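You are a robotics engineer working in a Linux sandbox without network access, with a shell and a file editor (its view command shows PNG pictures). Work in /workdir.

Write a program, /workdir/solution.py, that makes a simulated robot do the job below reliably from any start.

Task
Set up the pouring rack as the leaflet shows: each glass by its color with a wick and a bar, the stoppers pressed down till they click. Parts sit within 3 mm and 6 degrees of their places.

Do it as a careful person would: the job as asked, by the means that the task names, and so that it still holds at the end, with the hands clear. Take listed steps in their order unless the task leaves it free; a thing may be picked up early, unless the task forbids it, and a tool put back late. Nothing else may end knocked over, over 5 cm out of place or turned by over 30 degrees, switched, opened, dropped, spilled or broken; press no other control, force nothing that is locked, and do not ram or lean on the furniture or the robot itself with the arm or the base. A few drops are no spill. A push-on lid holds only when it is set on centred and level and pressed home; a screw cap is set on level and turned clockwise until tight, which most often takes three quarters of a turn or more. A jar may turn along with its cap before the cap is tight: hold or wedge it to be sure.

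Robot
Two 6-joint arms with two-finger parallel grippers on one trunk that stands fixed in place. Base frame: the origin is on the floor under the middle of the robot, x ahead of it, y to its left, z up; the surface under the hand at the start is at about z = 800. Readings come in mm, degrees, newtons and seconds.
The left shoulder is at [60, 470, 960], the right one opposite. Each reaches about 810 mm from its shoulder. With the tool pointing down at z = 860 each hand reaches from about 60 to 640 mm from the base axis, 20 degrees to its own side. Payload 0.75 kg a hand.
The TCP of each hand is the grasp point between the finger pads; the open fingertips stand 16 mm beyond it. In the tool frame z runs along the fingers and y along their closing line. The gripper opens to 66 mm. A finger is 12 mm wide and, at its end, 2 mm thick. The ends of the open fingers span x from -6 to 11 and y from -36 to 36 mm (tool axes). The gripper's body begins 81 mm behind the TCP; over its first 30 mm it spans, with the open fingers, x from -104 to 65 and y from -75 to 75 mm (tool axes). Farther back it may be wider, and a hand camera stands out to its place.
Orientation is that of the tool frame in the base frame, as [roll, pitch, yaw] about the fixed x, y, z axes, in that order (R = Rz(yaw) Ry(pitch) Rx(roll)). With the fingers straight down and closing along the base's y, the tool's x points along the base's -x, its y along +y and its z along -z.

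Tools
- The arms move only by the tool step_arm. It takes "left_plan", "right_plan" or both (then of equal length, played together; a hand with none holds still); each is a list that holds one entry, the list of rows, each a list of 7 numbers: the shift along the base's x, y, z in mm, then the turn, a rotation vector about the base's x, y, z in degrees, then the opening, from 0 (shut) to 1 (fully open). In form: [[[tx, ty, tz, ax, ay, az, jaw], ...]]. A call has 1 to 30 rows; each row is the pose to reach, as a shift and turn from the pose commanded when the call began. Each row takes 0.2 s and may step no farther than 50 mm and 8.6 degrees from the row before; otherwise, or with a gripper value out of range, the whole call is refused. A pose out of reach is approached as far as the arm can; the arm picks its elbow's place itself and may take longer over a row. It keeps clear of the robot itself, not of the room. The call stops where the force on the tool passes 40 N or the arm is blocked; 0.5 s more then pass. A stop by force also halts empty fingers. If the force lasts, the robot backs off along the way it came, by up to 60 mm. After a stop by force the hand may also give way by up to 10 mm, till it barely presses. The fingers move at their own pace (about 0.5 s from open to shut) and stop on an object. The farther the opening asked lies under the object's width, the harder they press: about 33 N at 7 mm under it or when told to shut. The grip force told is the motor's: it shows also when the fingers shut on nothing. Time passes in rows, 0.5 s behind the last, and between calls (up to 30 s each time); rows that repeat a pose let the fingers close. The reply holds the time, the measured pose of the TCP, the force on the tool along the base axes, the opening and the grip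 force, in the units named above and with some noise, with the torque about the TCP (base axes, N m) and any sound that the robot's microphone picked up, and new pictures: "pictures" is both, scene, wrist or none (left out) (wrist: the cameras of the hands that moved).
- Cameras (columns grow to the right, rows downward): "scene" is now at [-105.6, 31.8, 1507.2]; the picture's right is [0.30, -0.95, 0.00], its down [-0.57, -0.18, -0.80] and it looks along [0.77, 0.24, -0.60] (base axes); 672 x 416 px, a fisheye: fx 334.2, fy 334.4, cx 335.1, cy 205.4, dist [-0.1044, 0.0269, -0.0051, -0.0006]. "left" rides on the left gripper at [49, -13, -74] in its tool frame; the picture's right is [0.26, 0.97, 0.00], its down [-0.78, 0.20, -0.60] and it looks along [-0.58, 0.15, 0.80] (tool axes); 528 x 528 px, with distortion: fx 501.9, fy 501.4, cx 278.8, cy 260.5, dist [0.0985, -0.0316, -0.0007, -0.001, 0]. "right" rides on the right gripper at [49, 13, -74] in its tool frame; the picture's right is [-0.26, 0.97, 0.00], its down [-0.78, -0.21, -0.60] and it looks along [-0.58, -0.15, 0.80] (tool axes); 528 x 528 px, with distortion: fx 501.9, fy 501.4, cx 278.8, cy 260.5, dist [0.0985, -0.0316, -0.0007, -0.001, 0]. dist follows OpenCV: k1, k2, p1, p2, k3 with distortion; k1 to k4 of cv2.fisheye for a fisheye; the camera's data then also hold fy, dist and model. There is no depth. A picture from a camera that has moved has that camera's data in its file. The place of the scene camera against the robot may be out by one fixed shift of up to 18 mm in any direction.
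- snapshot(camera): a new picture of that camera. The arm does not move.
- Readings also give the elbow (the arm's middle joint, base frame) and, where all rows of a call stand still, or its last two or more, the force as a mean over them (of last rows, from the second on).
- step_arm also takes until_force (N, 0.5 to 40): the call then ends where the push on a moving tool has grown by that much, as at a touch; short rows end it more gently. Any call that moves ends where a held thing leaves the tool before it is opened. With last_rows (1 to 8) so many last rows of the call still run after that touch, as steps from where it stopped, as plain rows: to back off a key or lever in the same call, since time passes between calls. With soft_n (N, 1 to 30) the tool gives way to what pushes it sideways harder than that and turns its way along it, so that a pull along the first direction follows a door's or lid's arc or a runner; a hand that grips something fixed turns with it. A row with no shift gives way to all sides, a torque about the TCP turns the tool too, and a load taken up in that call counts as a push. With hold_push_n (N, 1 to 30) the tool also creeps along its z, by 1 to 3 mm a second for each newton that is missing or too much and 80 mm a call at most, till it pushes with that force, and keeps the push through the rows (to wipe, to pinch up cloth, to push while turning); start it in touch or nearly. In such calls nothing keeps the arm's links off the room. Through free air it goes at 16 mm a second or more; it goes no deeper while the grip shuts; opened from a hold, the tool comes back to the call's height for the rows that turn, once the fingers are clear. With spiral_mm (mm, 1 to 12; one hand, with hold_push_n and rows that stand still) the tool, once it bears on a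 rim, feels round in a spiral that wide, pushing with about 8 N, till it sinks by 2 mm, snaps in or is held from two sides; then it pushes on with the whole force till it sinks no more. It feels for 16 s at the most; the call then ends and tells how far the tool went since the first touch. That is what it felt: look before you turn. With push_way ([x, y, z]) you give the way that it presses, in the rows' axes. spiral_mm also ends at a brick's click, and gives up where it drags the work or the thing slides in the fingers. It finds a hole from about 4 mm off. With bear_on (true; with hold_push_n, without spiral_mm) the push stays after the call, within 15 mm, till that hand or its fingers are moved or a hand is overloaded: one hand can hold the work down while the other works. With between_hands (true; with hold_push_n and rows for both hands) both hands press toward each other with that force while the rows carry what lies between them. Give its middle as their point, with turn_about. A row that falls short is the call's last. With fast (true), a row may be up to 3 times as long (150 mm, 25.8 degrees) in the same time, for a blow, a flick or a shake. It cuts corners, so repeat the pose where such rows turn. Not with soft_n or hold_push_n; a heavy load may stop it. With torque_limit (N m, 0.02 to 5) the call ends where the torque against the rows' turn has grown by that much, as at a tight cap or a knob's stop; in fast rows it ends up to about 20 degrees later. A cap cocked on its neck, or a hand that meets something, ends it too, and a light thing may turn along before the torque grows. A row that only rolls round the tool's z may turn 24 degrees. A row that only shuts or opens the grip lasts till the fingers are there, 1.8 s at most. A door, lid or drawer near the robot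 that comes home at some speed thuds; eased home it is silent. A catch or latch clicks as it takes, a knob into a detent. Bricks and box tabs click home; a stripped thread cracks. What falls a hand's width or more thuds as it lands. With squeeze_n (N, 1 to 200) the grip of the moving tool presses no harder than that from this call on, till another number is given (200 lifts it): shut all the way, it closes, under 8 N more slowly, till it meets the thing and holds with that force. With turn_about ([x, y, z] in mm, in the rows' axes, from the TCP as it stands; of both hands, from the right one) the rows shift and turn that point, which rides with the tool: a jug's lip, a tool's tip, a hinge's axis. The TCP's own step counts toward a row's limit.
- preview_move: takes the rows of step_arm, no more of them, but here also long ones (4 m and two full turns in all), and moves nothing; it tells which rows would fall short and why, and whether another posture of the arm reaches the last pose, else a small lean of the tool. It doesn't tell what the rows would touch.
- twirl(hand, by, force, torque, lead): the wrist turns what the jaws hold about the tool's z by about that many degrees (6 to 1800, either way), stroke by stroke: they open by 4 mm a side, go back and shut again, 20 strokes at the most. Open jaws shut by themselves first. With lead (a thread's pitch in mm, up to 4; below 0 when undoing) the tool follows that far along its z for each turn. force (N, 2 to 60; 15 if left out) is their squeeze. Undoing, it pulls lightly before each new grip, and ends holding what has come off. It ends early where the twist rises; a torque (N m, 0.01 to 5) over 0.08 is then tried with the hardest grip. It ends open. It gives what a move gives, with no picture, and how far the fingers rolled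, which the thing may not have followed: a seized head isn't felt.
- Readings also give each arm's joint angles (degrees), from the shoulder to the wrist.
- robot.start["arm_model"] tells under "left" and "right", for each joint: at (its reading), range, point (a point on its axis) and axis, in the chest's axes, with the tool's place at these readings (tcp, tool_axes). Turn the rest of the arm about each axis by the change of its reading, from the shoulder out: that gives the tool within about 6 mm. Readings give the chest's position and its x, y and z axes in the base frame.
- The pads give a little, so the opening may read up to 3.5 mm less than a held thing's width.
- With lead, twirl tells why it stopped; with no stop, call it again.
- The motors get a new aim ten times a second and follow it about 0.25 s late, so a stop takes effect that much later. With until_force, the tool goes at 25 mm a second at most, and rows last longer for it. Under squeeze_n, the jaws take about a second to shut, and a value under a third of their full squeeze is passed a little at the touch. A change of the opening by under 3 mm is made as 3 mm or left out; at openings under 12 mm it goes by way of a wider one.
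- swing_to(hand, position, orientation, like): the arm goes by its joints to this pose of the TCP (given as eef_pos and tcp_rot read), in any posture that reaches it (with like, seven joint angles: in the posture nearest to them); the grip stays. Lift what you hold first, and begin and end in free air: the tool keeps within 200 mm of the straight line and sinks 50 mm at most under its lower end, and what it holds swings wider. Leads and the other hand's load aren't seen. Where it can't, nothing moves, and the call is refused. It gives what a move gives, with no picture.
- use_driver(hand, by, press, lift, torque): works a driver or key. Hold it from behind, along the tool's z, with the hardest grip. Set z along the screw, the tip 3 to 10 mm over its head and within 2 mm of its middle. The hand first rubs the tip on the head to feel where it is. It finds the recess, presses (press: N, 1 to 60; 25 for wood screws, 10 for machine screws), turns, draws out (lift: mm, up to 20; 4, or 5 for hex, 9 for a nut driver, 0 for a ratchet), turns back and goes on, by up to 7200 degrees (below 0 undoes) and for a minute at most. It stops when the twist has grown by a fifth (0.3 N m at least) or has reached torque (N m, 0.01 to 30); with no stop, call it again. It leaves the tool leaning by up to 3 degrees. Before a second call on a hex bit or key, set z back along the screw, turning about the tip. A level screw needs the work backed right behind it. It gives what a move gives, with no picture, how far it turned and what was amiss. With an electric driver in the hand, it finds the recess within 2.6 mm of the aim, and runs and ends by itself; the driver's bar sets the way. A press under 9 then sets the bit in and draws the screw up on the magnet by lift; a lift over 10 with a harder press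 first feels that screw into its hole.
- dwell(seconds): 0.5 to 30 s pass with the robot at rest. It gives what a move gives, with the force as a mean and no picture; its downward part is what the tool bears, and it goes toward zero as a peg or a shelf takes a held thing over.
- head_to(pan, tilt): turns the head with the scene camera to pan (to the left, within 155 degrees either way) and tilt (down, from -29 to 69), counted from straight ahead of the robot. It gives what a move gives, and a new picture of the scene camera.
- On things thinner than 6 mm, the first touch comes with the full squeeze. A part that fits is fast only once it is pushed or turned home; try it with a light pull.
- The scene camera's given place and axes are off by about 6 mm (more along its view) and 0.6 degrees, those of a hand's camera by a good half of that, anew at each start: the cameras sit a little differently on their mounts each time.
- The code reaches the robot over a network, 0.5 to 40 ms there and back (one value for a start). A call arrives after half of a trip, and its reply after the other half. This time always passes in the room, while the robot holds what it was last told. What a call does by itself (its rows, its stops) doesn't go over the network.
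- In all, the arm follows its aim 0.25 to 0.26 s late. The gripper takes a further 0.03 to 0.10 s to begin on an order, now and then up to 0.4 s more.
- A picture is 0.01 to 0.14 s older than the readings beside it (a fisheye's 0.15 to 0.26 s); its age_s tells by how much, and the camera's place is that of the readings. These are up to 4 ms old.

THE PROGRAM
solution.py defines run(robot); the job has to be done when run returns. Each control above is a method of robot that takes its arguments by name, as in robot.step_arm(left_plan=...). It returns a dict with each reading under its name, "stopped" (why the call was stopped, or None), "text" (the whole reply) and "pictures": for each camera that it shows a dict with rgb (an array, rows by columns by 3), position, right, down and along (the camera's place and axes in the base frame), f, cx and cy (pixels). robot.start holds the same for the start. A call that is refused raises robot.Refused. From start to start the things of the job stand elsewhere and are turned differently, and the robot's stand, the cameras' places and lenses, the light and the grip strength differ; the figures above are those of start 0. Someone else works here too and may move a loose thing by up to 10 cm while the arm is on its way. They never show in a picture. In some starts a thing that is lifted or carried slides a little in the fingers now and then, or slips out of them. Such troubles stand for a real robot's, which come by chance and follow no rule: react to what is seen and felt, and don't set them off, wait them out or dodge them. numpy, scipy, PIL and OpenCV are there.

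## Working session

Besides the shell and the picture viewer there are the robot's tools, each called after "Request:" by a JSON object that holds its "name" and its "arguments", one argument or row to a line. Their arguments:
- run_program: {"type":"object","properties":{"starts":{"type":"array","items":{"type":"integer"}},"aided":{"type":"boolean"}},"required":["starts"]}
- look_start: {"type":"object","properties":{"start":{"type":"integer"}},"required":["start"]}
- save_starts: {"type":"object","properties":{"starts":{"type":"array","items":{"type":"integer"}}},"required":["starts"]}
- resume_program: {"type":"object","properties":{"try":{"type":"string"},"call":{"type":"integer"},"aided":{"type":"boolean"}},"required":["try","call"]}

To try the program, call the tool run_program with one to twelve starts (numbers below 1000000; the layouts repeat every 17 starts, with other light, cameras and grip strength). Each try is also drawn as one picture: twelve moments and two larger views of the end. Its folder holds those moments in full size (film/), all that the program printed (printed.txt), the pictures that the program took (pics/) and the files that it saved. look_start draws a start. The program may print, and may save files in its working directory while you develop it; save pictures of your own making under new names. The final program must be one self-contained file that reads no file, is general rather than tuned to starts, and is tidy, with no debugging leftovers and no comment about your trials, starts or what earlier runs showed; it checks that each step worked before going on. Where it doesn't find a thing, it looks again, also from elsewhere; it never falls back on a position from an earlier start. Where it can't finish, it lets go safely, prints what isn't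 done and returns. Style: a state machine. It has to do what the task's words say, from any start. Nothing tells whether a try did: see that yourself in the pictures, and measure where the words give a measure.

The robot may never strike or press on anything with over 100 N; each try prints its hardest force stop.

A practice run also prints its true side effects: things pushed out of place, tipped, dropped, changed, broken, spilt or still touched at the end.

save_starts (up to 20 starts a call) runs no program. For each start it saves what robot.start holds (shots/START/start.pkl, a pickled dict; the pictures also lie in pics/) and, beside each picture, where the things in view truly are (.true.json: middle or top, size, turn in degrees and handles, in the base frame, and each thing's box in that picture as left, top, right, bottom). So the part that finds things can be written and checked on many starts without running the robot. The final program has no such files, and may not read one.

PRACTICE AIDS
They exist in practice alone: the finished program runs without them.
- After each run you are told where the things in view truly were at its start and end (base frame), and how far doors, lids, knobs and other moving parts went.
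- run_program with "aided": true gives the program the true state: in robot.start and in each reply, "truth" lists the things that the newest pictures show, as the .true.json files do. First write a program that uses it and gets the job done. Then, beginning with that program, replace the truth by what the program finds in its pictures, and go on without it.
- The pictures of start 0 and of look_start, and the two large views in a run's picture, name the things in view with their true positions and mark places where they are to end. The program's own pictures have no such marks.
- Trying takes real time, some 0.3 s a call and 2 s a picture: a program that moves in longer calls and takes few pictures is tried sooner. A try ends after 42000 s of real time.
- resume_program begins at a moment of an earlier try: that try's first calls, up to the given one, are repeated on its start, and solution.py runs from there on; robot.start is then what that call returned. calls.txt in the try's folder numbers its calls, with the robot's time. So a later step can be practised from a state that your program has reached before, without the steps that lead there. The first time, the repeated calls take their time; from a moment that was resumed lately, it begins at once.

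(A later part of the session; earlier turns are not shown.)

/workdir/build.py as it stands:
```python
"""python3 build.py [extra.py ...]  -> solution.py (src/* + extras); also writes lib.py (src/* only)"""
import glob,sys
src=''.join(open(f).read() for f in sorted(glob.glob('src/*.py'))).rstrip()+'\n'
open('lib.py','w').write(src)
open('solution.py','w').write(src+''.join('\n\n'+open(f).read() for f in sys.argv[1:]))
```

```bash
cd /workdir && python3 build.py && cmp solution.py tmp/final_040.py && echo same && wc -l solution.py src/* && ls runs | tail -20
```

```text
same
  1956 solution.py
    18 src/00_head.py
    82 src/10_geometry.py
   123 src/20_shapes.py
   153 src/25_parts.py
   215 src/30_vision.py
   322 src/40_arm.py
   145 src/50_bench.py
   198 src/55_find.py
   207 src/60_plan.py
   493 src/70_job.py
  3912 total
039_start91
040_start2040
040_start2041
040_start2042
040_start2043
040_start2044
040_start2045
040_start2046
040_start2047
040_start2048
040_start2049
040_start2050
040_start2051
041_start91
042_start91
043_start102
043_start104
043_start105
043_start110
043_start117
```

```bash
cd /workdir && cat src/00_head* src/25_parts* src/50_bench* src/60_plan*
```

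```text
"""Sets up the votive pouring rack as its leaflet shows.

A state machine (class Job, at the end) calibrates both arms on pictures of the rack, finds the
parts, and then takes the leaflet's steps in their order: glasses, wicks, bars, stoppers, marker.
Every part is located by fitting its outline to hand-camera pictures: where it lies, in the
fingers, and again where it was put. Lengths are in mm, angles in degrees, poses are 4 x 4.
"""
import itertools
from collections import Counter
from functools import lru_cache

import cv2
import numpy as np
from numpy.linalg import inv, norm
from scipy.optimize import linear_sum_assignment
from scipy.spatial import ConvexHull
from scipy.spatial.transform import Rotation



# ------------------------------------------------------------------------- the set and the hand

TABLE, MAT_THICKNESS, RACK_TOP, RACK_FLOOR = 800.0, 8.0, 28.0, 16.0
GLASS_FLOOR, RIM, WICK_LENGTH, BAR_FEET, BAR_HEIGHT = 7.0, 65.0, 99.0, 5.5, 12.0
MARKER_HEAD = 86 * Z

# The rack's seats and the coloured dots beside them, as the leaflet shows them, and the glasses' colours.
SEATS = {"teal": (48, -48), "pink": (48, 48), "purple": (-48, -48), "yellow": (-48, 48)}
DOTS = {"teal": (17, -79), "pink": (17, 79), "purple": (-79, -79), "yellow": (-79, 79)}
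COLOURS = {"teal": (82, 100, 85), "pink": (135, 99, 86), "purple": (99, 84, 96), "yellow": (135, 112, 61)}

RACK = Shape([block((-95, 95), (-95, 95), (0, RACK_TOP))],
             [Taper(RACK_FLOOR, 24.8, RACK_TOP, 24.8, at) for at in SEATS.values()]
             + [Taper(RACK_FLOOR, 5.4, RACK_TOP, 5.4)],
             [ring(np.r_[at, RACK_TOP], 8, 2.5) for at in DOTS.values()], spacing=4)
MAT = Shape([block((-102.5, 102.5), (-160, 160), (0, MAT_THICKNESS))], spacing=7)
HOLDER = Shape([block((-15, 15), (-15, 15), (0, 12))], [Taper(1, 6, 12, 6)])
HOLDER_ON_MAT = pose([56, -125, MAT_THICKNESS])
LEAFLET = Shape([Hull([(x + back, y, z) for x, z in ((0, 5), (148.5, 262)) for y in (-210, 210) for back in (0, 1)])],
                spacing=12)

# Room that the hands keep out of: the table, the robot's base plate, all that stands beside and behind
# the leaflet, a berth round the marker, which tips at a touch, and, while parts are unaccounted for, the
# layer that they may stand in.
TABLETOP = Shape([block((0, 1200), (-1200, 1200), (-40, 0)), block((-300, 195), (-1200, 1200), (-40, 42))], spacing=600)
BACKGROUND = Shape([block((25, 300), (210, 1000), (0, 95)),
                    Hull([(x, y, z) for x, z in ((0, 0), (180, 310), (400, 310), (400, 0)) for y in (-230, 1000)])],
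                   spacing=25)
BERTH = Shape([Taper(0, 10, 77, 10), block((-23, 23), (-12, 12), (70, 104))], spacing=6)
UNSEEN = Shape([block((0, 1200), (-1200, 1200), (0, 125))], spacing=600)

FULL_OPENING = 66.0
FINGERTIPS = np.array([2.5, 0, 16.5])
HAND = Shape([block((-22, 22), (-75, 75), (-112, -78)), block((-32, 32), (-42, 42), (-235, -100)),
              block((40, 68), (-26, 26), (-95, -70)),
              Hull([(x, y, z) for x, z in ((-25, -95), (-72, -92), (-104, -105), (-108, -150), (-25, -165))
                    for y in (-24, 24)])], spacing=20)


@lru_cache(maxsize=None)
def fingers(opening):
    """The fingers in the tool frame, at an opening in whole mm."""
    blade = [(x, y, 16.5) for x in (-2.5, 7.6) for y in (0, 2)] + \
            [(x, y, -47) for x in (-15, 24.5) for y in (0, 23)] + [(x, 0, -66) for x in (-18, 13)]
    root = [(x, y, z) for x, z in ((-15, -45), (19, -37), (26, -41), (29, -47), (26, -56), (21, -81), (-21, -81))
            for y in (7, 30)]
    shape = Shape([Hull(np.add(corners, [0, opening / 2, 0]) * [1, side, 1])
                   for corners in (blade, root) for side in (-1, 1)], spacing=20)
    shape.skin = np.vstack([shape.skin, *(solid.corners for solid in shape.solids)])
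    return shape


@lru_cache(maxsize=None)
def knuckles(opening):
    """Room for the fingers' roots, which pass close by the parts in the rack when the hand is low."""
    span = opening / 2 + np.array([8, 31])
    return Shape([block((-27, 29), side * span, (-81, -44)) for side in (-1, 1)], spacing=12)


class Grip:
    """A way to hold a part: the fingers lean from its axis and pass `depth` beyond a point of it.

    `fault` is what speaks against it when the part is to be set into the rack, `risk` what does so anywhere.
    """

    def __init__(self, point, depth, lean, width, opening, fault=np.inf, azimuth=0, roll=0, risk=0):
        self.pose = pose(point, pointing(azimuth, lean) @ about(Z, roll)) @ pose(depth * Z - FINGERTIPS)
        self.width, self.opening, self.fault, self.risk = width, opening, fault, risk

    def fits(self, reading):
        """Whether the fingers, whose pads give a little, are as far apart as the part is wide."""
        return max(self.width - 5, 0.6) < reading < self.width + 2.5


class Kind:
    """A kind of part.

    It has turns that leave it alike, ways to rest (upright first), grips, and points that show its
    colour, which `tint` tells from others. It comes into the rack from `start` above its place,
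    where it may be off by `leeway`, and engages at `entry`. `mouth` is its hole for a wick.
    """

    def __init__(self, name, count, shape, alike, falls, grips, start, entry, leeway,
                 mouth=None, swatch=(), tint=None):
        self.name, self.count, self.shape, self.grips = name, count, shape, grips
        self.start, self.entry, self.leeway, self.mouth = start, entry, leeway, mouth
        self.round, self.turns = alike < 180, upright(np.zeros(3), np.arange(0, 360, alike))
        self.swatch, self.tint, self.rests = np.reshape(swatch, (-1, 3)), tint, [np.eye(4)]
        for T in (pose(R=rot(fall)) for fall in falls):
            self.rests.append(shifted(T, -np.r_[T[:2, :3] @ shape.centre, apply(T, shape.skin)[:, 2].min()]))

    def yaws(self, rest, step=7.5):
        """The turns that make a difference to it as it rests so."""
        return np.arange(0, 360 if 45 < tilt(rest) < 135 else 1 if self.round else 180, step)


def sine(angle):
    return np.sin(np.radians(angle))


LEANS = (-48, -30, -15, 0, 12, 24, 35, 42, 52)
FLIPS = (-135, -90, 90, 135)

GLASS = Kind(
    "glass", 4, Shape([Taper(1.7, 24, RIM, 25)], [Taper(GLASS_FLOOR, 21, RIM, 21.9)], spacing=2.5), 15, [(0, 89, 0)],
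    [Grip((0, 0, 48), 8.5, lean, 49.5, FULL_OPENING, (lean / 30) ** 2 + 3 * (lean < -40))
     for lean in LEANS + FLIPS],
    start=14, entry=14, leeway=1.3, swatch=ring(50 * Z, 23, 12)[:, :3])
WICK = Kind(
    "wick", 4, Shape([Taper(0, 10, 0.6, 10), Taper(0.6, 1.9, 5.7, 1.9), Taper(5.7, 1.3, 94, 1.3),
                      Taper(94, 1.3, WICK_LENGTH, 0.5)], spacing=1.5), 15, [(0, 95.4, 0)],
    [Grip((0, 0, 88), 8.5, lean, 2.6, 30, (lean / 12) ** 2) for lean in LEANS]
    + [Grip((0, 0, 25), 3, lean, 2.6, 26) for lean in (-90, -52, 45, 90)],
    start=45, entry=4, leeway=1.5, swatch=np.outer(np.arange(12, 90, 3), Z))
BAR = Kind(
    "bar", 4, Shape([block((-34, 34), (-5.5, 5.5), (BAR_FEET, BAR_HEIGHT)), block((-34, -27), (-5.5, 5.5), (0, 6)),
                     block((27, 34), (-5.5, 5.5), (0, 6)), Taper(BAR_FEET, 8, BAR_HEIGHT, 8)],
                    [Taper(BAR_FEET, 2, BAR_HEIGHT, 2), Taper(BAR_FEET, 5, 11, 2)], spacing=1.3),
    180, [(0, 90, 0), (180, 0, 0), (90, 0, 0)],
    [Grip((-29.5, 0, 4.75 + abs(2.25 - 5 * sine(lean))), 0, lean, 11, 26, ((lean - 28) / 20) ** 2)
     for lean in LEANS if lean >= 0]
    + [Grip((-19, 0, 3 + 5 * abs(sine(lean))), 0, lean, 11, 19, azimuth=azimuth)
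       for lean in (-30, 0, 35) for azimuth in (0, 180)]
    + [Grip((-28, 0, 9.5 - 4.5 * abs(sine(lean))), 0, lean, 11, 22) for lean in (125, 140, 160, 180, 205)]
    + [Grip((-29.5, 0, 6), depth, 90, 12, 22, azimuth=side * azimuth, roll=roll)
       for side in (-1, 1) for azimuth, depth in ((45, 0), (85, 3)) for roll in (-90, 90)],
    start=41, entry=6.5, leeway=2, mouth=BAR_FEET * Z, swatch=[(x, 0, 9) for x in (-24, -17, -10, 10, 17, 24)],
    tint=lambda red, green, blue: (red > 80) & (red > 0.93 * green))
STOPPER = Kind(
    "stopper", 4, Shape([Taper(0, 8, 10.5, 8), Taper(10.5, 8, 15, 5)], [Taper(0, 1.5, 15, 1.5), Taper(0, 3.6, 3, 1.5)],
                        [ring(15 * Z, 1.5, 0.2)], spacing=0.8),
    15, [(0, 90, 0), (180, 0, 0)],
    [Grip((3 * sine(lean), 0, 2.6 + 5 * abs(sine(lean))), 0, lean, 16, 30, ((lean - 24) / 25) ** 2) for lean in LEANS]
    + [Grip((3 * sine(lean), 0, height), 0, lean, 16, 24) for lean in FLIPS for height in (4, 7.6, 10)]
    + [Grip((3 * sine(lean), 0, 5.5), -1, lean, 16, 21, risk=3) for lean in (-110, -90, -70, 70, 90, 110)]
    + [Grip((0, 0, 7.5), depth, 90, 15, opening, roll=roll, risk=risk)
       for depth, opening, risk in ((3, 24, 0), (1, 20, 3)) for roll in (-90, 90)],
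    start=34.5, entry=3, leeway=1.6, mouth=0 * Z,
    swatch=np.vstack([ring(z * Z, r, 2)[:, :3] for z, r in ((1.5, 6.8), (9, 6.8), (14, 4.4))]),
    tint=lambda red, green, blue: red > 1.6 * green)
MARKER = Kind(
    "marker", 1, Shape([Taper(0, 5, 77, 5), block((-16.8, 16.8), (-5.9, 5.9), (75.7, 98.8))], spacing=1.8),
    180, [(89.3, 0, 0)],
    [Grip(MARKER_HEAD, 12, lean, 11.8, 34, fault)
     for lean, fault in ((-30, 5), (-15, 1), (-8, 0), (0, 0), (8, 1.5), (20, 7), (35, 9), (52, 12))]
    + [Grip(MARKER_HEAD, 12, lean, 33.6, 56, fault, 90)
       for lean, fault in ((-30, 5), (-15, 1), (-8, 0), (0, 0), (12, 0), (19, 0.5), (24, 2), (35, 8))]
    + [Grip((0, 0, 84), depth, lean, 33.6, 48, 8 - depth, 90) for lean in (-52, 42, 52, 90) for depth in (1, -2)],
    start=14, entry=14, leeway=1.1,
    swatch=[(x, 0, 90) for x in (-9, 0, 9)], tint=lambda red, green, blue: (red < 1.5 * blue) & (blue < 133))
KINDS = (GLASS, BAR, STOPPER, MARKER, WICK)


# ------------------------------------------------------------------------------------- the bench

class Part:
    """A part where it was last seen, the seat that it is meant for and the place that it fills, if any."""

    def __init__(self, kind, T):
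        self.kind, self.shape, self.pose = kind, kind.shape, T
        self.colour = self.seat = self.place = None
        self.held = False

    @property
    def centre(self):
        return apply(self.pose, self.shape.centre)

    def __str__(self):
        return f"{self.seat + ' ' if self.seat else ''}{self.kind.name}"


class Place:
    """Where a part belongs, in the rack's frame, and the place that it rests on."""

    def __init__(self, kind, seat, height, below=None):
        self.kind, self.seat, self.below = kind, seat, below
        self.local = upright([*SEATS.get(seat, (0, 0)), RACK_FLOOR + height], 90)
        self.part = self.move = self.above = None
        if below:
            below.above = self

    @property
    def pinned(self):
        """Whether it is a bar's, and the stopper above has clicked."""
        return self.kind is BAR and self.above.part

    def fill(self, move):
        self.part, self.move, move.part.place = move.part, move, self

    def vacate(self):
        if self.part:
            self.part.place, self.part = None, None

    def under(self, kind):
        """The place of that kind in its seat, at or below it."""
        return self if self.kind is kind else self.below.under(kind)

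    def __str__(self):
        return f"{self.kind.name} of the {self.seat} seat" if self.seat else self.kind.name


def leaflet_steps():
    """The places that each of the leaflet's steps fills."""
    steps, below = [], {}
    for kind, height in ((GLASS, 0), (WICK, GLASS_FLOOR), (BAR, RIM - BAR_FEET),
                         (STOPPER, RIM - BAR_FEET + BAR_HEIGHT)):
        below = {seat: Place(kind, seat, height, below.get(seat)) for seat in SEATS}
        steps.append(list(below.values()))
    return steps + [[Place(MARKER, None, 0)]]


class Bench:
    """What is known to stand on the table."""

    def __init__(self):
        self.rack = self.leaflet = None
        self.mats, self.parts, self.lost, self.let_downs, self.uneven = [], [], [], [], []
        self.written_off = Counter()

    def missing(self):
        """How many parts of each kind are still to be found."""
        known = Counter(part.kind for part in self.parts)
        return Counter({kind: kind.count for kind in KINDS}) - known - self.written_off

    def loose(self):
        return [part for part in self.parts if not part.place and not part.held]

    def lose(self, part):
        self.parts.remove(part)
        self.lost.append(part)

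    def phantom(self, kind, T):
        """Whether such a part has twice seemed to be there and was not to be had."""
        return sum(other is kind and norm((where - T)[:3, 3]) < 15 for other, where in self.let_downs) > 1

    def in_front(self, points):
        """Which points lie over the table, and not beside or behind the leaflet."""
        beyond = BACKGROUND.distance(apply(inv(self.leaflet), points)) < -5
        corner = np.mean(self.mats, 0)[0, 3] - 135, self.mats[1][1, 3] - 260
        return ~beyond & (points[:, :2] > corner).all(1)

    def on_rack(self, part):
        return self.level(apply(part.pose, part.shape.skin)).max() == TABLE + RACK_TOP

    def solids(self, *but):
        """The shapes, with poses, that may hide something."""
        things = [(part.shape, part.pose) for part in self.parts if part not in but and not part.held]
        if self.rack is not None and RACK not in but:
            things.append((RACK, self.rack))
        return things + [(HOLDER, mat @ HOLDER_ON_MAT) for mat in self.mats[1:]]

    def obstacles(self, *but):
        things = [(UNSEEN if self.missing() else TABLETOP, pose(TABLE * Z)), *self.solids(*but)]
        things += [(BERTH, part.pose) for part in self.loose()
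                   if part.kind is MARKER and part not in but and tilt(part.pose) < 10]
        return things + [(MAT, mat) for mat in self.mats] + [(BACKGROUND, self.leaflet)] * (self.leaflet is not None)

    def level(self, points):
        """The height of the table, mat or rack under some points."""
        points = points * [1, 1, 0] + (TABLE + 4) * Z
        slabs = [(RACK, self.rack, RACK_TOP), *((MAT, mat, MAT_THICKNESS) for mat in self.mats)]
        return TABLE + np.max([top * (shape.distance(apply(inv(T), points)) < 0) for shape, T, top in slabs], 0)

    def rested(self, part):
        """The pose to grip a part at: not sunk in what it rests on, and if it lies and is round, with y level."""
        skin, lying = apply(part.pose, part.shape.skin), part.kind.round and 10 < tilt(part.pose) < 170
        sunk = np.clip((self.level(skin) - skin[:, 2]).max() - 0.6, 0, 4) * (not self.on_rack(part))
        return shifted(part.pose, sunk * Z) @ upright(np.zeros(3), heading(part.pose[2, :2]) * lying)

    def free_spots(self, part):
        """Flat spots on and between the mats, and the room round each."""
        corners = np.vstack([apply(mat, MAT.solids[0].corners) for mat in self.mats])
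        spots = np.mgrid[200:650:10, -700:700:10, TABLE + 4:TABLE + 5].reshape(3, -1).T
        spots = spots[Hull(corners + (corners - corners.mean(0)) * [0, 0, 9]).distance(spots) < -22]
        spots[:, 2] = self.level(spots)
        radius = norm(part.shape.skin[:, :2], axis=1).max()
        rim = about(Z, np.arange(0, 360, 30))[..., 0] * (radius + 8)
        spots = spots[(self.level((spots[:, None] + rim).reshape(-1, 3)).reshape(-1, 12) == spots[:, 2:]).all(1)]
        room = np.min([shape.distance(apply(inv(T), spots + 10 * Z)) for shape, T in self.solids(part)], 0) - radius
        free = (room > 14) & (spots[:, 2] < TABLE + RACK_TOP)
        for spot in self.uneven:
            free &= norm(spots - spot, axis=1) > 45
        return spots[free], room[free]


def crowding(tools, bodies, things):
    """How close some shapes on the tool come to the things at each tool pose; infinite where it is too close.

    Each body is a shape, its pose in the tool frame and the least gap that it needs.
    """
    costs, poses = np.zeros(tools.shape[:-2]).ravel(), tools.reshape(-1, 4, 4)
    for (shape, T, least), (other, where) in itertools.product(bodies, things):
        left = np.flatnonzero(np.isfinite(costs))
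        room = (shape.gap(inv(where) @ poses[left] @ T, other, least + 15) - least) / 3.5
        costs[left] += np.where(room < 0, np.inf, 2 * np.exp(-abs(room)) - 2 * np.exp(-15 / 3.5))
    return costs.reshape(tools.shape[:-2])


# ---------------------------------------------------------------------------------- planning

class Move:
    """One carry: an arm takes a part by a grip and sets it down at a pose, which may be a place in the rack."""

    def __init__(self, arm, part, grip, turn, to, place):
        self.arm, self.part, self.grip, self.turn, self.to, self.place = arm, part, grip, turn, to, place
        self.attempts = 0


class Planner:
    """Chooses grips, ways and viewpoints that are within the arms' reach and clear of the things."""

    RELAY, MOST_DARING = 2.5, 3

    def __init__(self, bench, arms):
        self.bench, self.arms = bench, arms
        self.setbacks, self.daring = Counter(), 0

    def rate(self, arm, part, T, holds, grip):
        """The cost of having the part at T, for each of its like turns and each of some tool poses in its frame.

        The more `daring` it is, the nearer the hand may come to other things.
        """
        tools = (T @ part.kind.turns)[:, None] @ holds
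        q = arm.cal.joints(tools)
        slant = arm.kin.way_down(q) * 18
        costs = np.maximum(arm.strain(q), arm.strain(arm.cal.joints(shifted(tools, slant + 45 * Z))))
        things, left, care = self.bench.obstacles(part), np.isfinite(costs), 1 - self.daring / self.MOST_DARING
        costs[left] += 0.2 * crowding(tools[left], [(fingers(round(grip.width)), np.eye(4), 0.3 * care)], things)
        bodies = [(HAND, np.eye(4), 4 + 3 * care), (fingers(round(grip.opening)), np.eye(4), 1.2 * care)]
        for share, height in ((0, 0), (1, 0), (0.3, 0), (0.6, 0), (1, 25), (0, 35)):
            left = np.isfinite(costs)
            passed = shifted(tools, share * slant + height * Z)[left]
            costs[left] += 0.28 * crowding(passed, bodies, [(part.shape, T), *things])
            costs[left] += 0.28 * crowding(passed, [(knuckles(round(grip.opening)), np.eye(4), 4 * care)], things)
        return costs

    def table(self, part, T):
        """The costs of having the part at T, by arm, like turn and grip."""
        grips = part.kind.grips
        costs = np.zeros((len(self.arms), len(part.kind.turns), len(grips)))
        for opening in {grip.opening for grip in grips}:
            which = [i for i, grip in enumerate(grips) if grip.opening == opening]
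            for row, arm in zip(costs, self.arms):
                row[:, which] = self.rate(arm, part, T, np.array([grips[i].pose for i in which]), grips[which[0]])
        return costs

    def source(self, part):
        part.pose = self.bench.rested(part)
        risks = [[grip.risk + self.setbacks[part, arm, grip] for grip in part.kind.grips] for arm in self.arms]
        return self.table(part, part.pose) + np.array(risks)[:, None]

    def target(self, part, place):
        faults = [[grip.fault + self.setbacks[place, arm, grip] for grip in part.kind.grips] for arm in self.arms]
        return self.table(part, self.bench.rack @ place.local).min(1) + faults

    def relays(self, part):
        """Poses to put a part down at on its way: first those that both arms reach, then roomy ones."""
        spots, room = self.bench.free_spots(part)
        reach = np.array([norm((spots - arm.kin.shoulder)[:, :2], axis=1) for arm in self.arms])
        near = reach[np.argmin([norm(part.centre - arm.kin.shoulder) for arm in self.arms])]
        for costs in (reach.max(0) - np.minimum(room, 50), abs(near - 430) / 3 - np.minimum(room, 110)):
            for _ in range(min(4, len(spots))):
                spot = spots[costs.argmin()]
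                costs = costs + 1e3 * (norm(spots - spot, axis=1) < 35)
                for rest in part.kind.rests if tilt(part.pose) > 25 else part.kind.rests[:1]:
                    yield from upright(spot, part.kind.yaws(rest, 45)) @ rest

    def first_move(self, part, source, place, target):
        """The first move on a part's cheapest way to a place, given the costs at both ends; by relays if need be."""
        stops = [(self.bench.rack @ place.local, place, target, 0.0)]
        if (source.min(1) + target).min() > self.RELAY + 3:
            relays = [(T, self.table(part, T).min(1)) for T in self.relays(part)]
            for _ in range(2):
                onward = np.min([costs + rest for _, _, costs, rest in stops], 0)
                stops += [(T, None, costs, (costs + onward).min() + self.RELAY) for T, costs in relays]
        totals = np.array([source + costs[:, None] + rest for _, _, costs, rest in stops])
        stop, arm, turn, grip = np.unravel_index(totals.argmin(), totals.shape)
        if np.isfinite(totals.min()):
            return Move(self.arms[arm], part, part.kind.grips[grip], part.kind.turns[turn], *stops[stop][:2])

    def next_move(self, parts, places):
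        """A move toward filling one of the places with one of the parts; the hardest places come first."""
        sources = [self.source(part) for part in parts]
        targets = [self.target(parts[0], place) for place in places]
        costs = np.array([[min((source.min(1) + target).min(), 2 * self.RELAY + source.min() + target.min(), 50)
                           if part.seat in (None, place.seat) else 1e3 for target, place in zip(targets, places)]
                          for source, part in zip(sources, parts)])
        pairs = zip(*linear_sum_assignment(costs))
        for i, j in sorted(pairs, key=lambda pair: sources[pair[0]].min() - 0.5 * min(targets[pair[1]].min(), 9)):
            if move := self.first_move(parts[i], sources[i], places[j], targets[j]):
                parts[i].seat = parts[i].seat or places[j].seat
                return move

    def aside(self, part):
        """A move that takes a part out of the way."""
        source = self.source(part)
        for T in reversed(list(self.relays(part))):
            totals = source + self.table(part, T).min(1)[:, None]
            arm, turn, grip = np.unravel_index(totals.argmin(), totals.shape)
            if np.isfinite(totals.min()) and norm(T[:3, 3] - part.pose[:3, 3]) > 50:
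                return Move(self.arms[arm], part, part.kind.grips[grip], part.kind.turns[turn], T, None)

    def clearing(self, parts, places):
        """A move that takes aside the part that keeps all of some parts from their places."""
        centres = np.array([part.centre for part in parts])
        for other in sorted(self.bench.loose(), key=lambda other: norm(other.centre - centres, axis=1).min()):
            other.held = True
            helps = other not in parts and self.next_move(parts, places)
            other.held = False
            if helps and (move := self.aside(other)):
                return move

    def like_turn(self, move, T):
        """Of the poses like T, the best one at which to set down the part as it is held; or None."""
        costs = self.rate(move.arm, move.part, T, inv(move.arm.hold)[None], move.grip)[:, 0]
        return T @ move.part.kind.turns[costs.argmin()] if np.isfinite(costs.min()) else None

    def bodies(self, arm, least):
        shapes = [(HAND, np.eye(4)), (fingers(round(arm.width)), np.eye(4)), *arm.load]
        return [(shape, T, least) for shape, T in shapes]

    def unease(self, arm, tools, least):
        """The cost of tool poses in free air."""
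        costs = arm.strain(arm.cal.joints(tools))
        left = np.isfinite(costs)
        costs[left] += 0.5 * crowding(tools[left], self.bodies(arm, least), self.bench.obstacles())
        return costs

    def way(self, arm, T):
        """Joint readings that lead straight up, over the things and straight down to a tool pose; or None."""
        things, heights = self.bench.obstacles(), np.array([0, 30, 60, 100, 150, 210.0])
        ups, downs = (np.array([end, *arm.raised(end, heights[1:])]) for end in (arm.tool, T))
        for i, j in sorted(np.ndindex(len(ups), len(downs)), key=lambda pair: heights[list(pair)].sum()):
            start, end = arm.cal.joints(ups[i]), arm.cal.joints(downs[j])
            tools = arm.cal.tool(np.linspace(start, end, int(abs(end - start).max() / 1.5) + 2))
            far = np.min([norm(tools[:, :3, 3] - stop[:3, 3], axis=1) for stop in (arm.tool, T)], 0) > 70
            if all(np.isfinite(crowding(poses, self.bodies(arm, least), things)).all()
                   for poses, least in ((tools[far], 24), (tools[~far], 8))):
                return [*arm.straight(*ups[:i + 1], step=16), *arm.swing(start, end),
                        *arm.straight(*downs[j::-1], step=16)]

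    def vantages(self, arm, around, points, things):
        """Two tool poses above `around` that show some points well, from different sides; the nearer one last."""
        offsets = np.mgrid[-44:45:22, -44:45:22, 25:126:25].reshape(3, -1).T
        tools = shifted(around, offsets)
        costs = self.unease(arm, tools, 9) + norm(offsets, axis=1) / 45
        tools, costs = tools[np.isfinite(costs)], costs[np.isfinite(costs)]
        if len(tools) < 2:
            return []
        cameras, points = tools @ arm.cal.mount(), points[::len(points) // 50 + 1]
        shown = Lens(arm.picture, arm.riders).shows(cameras, points, things, border=25).mean(1)
        costs += 6 * (1 - shown / max(shown.max(), 0.01))
        sights = unit(cameras[:, :3, 3] - points.mean(0))
        parallax = np.degrees(norm(sights[:, None] - sights, axis=-1))
        pairs = 1.3 * costs + costs[:, None] + 4 * np.exp(-(parallax / 13) ** 2)
        return tools[list(np.unravel_index(pairs.argmin(), pairs.shape))]

    def outlooks(self, arm, aim, distances, leans):
        """Tool poses that have a point in the upper, free half of the picture; their postures and costs."""
        distance, lean, azimuth = np.array(list(itertools.product(distances, leans, range(0, 360, 15)))).T
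        R, camera = pointing(azimuth, lean), arm.cal.mount()
        tools = pose(aim - np.einsum("nij,nj->ni", R, apply(camera, np.outer(distance, [0, -0.17, 1]))), R)
        costs = self.unease(arm, tools, 20)
        left = np.isfinite(costs)
        return tools[left], arm.cal.joints(tools[left]), costs[left]

    def rack_views(self, arm, count):
        """Postures, as unlike as may be, from which the arm sees the rack; in a handy order."""
        aim = self.bench.rack[:3, 3] + RACK_TOP * Z
        _, q, costs = self.outlooks(arm, aim, (210, 250, 300), (-20, -5, 10, 25, 40))
        q, chosen = q[costs < max(2, np.median(costs))], [arm.q]
        for _ in range(count):
            chosen.append(q[norm((q[:, None] - chosen) / [1, 1, 1, 1.3, 1, 3], axis=-1).min(1).argmax()])
        return in_order(arm, chosen[1:])

    def tour(self, arm, spots, distance):
        """Tool poses from which all that stands on these spots is seen three times."""
        aims = spots[np.linspace(0, len(spots) - 1, 14).astype(int)]
        outlooks = [self.outlooks(arm, aim, (distance, distance + 50), (0, 18, 35)) for aim in aims]
        tools, q, costs = map(np.concatenate, zip(*outlooks))
        cameras, points = tools @ arm.cal.mount(), np.vstack([spots, spots + 90 * Z])
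        shown = Lens(arm.picture, arm.riders).shows(cameras, points, border=25)
        shown &= norm(points - cameras[:, None, :3, 3], axis=-1) < distance + 100
        shown = shown.reshape(len(q), 2, -1)
        shown = np.c_[shown[:, 0], shown.all(1)]
        wanted, chosen = np.full(len(points), 3), []
        while len(q) and len(chosen) < 14:
            gains = shown @ np.maximum(wanted, 0) ** 2 / (1 + 0.15 * costs)
            best = gains.argmax()
            if gains[best] < 0.06 * len(points):
                break
            chosen.append(q[best])
            wanted -= shown[best]
            shown[norm(cameras[:, :3, 3] - cameras[best, :3, 3], axis=1) < 50] = False
        return [arm.cal.tool(posture) for posture in in_order(arm, chosen)]


def in_order(arm, postures):
    """The postures, each followed by the nearest of those left."""
    ordered, left = [arm.q], list(postures)
    while left:
        ordered.append(left.pop(np.argmin([(abs(q - ordered[-1]) / arm.PACE).max() for q in left])))
    return np.array(ordered[1:])
```

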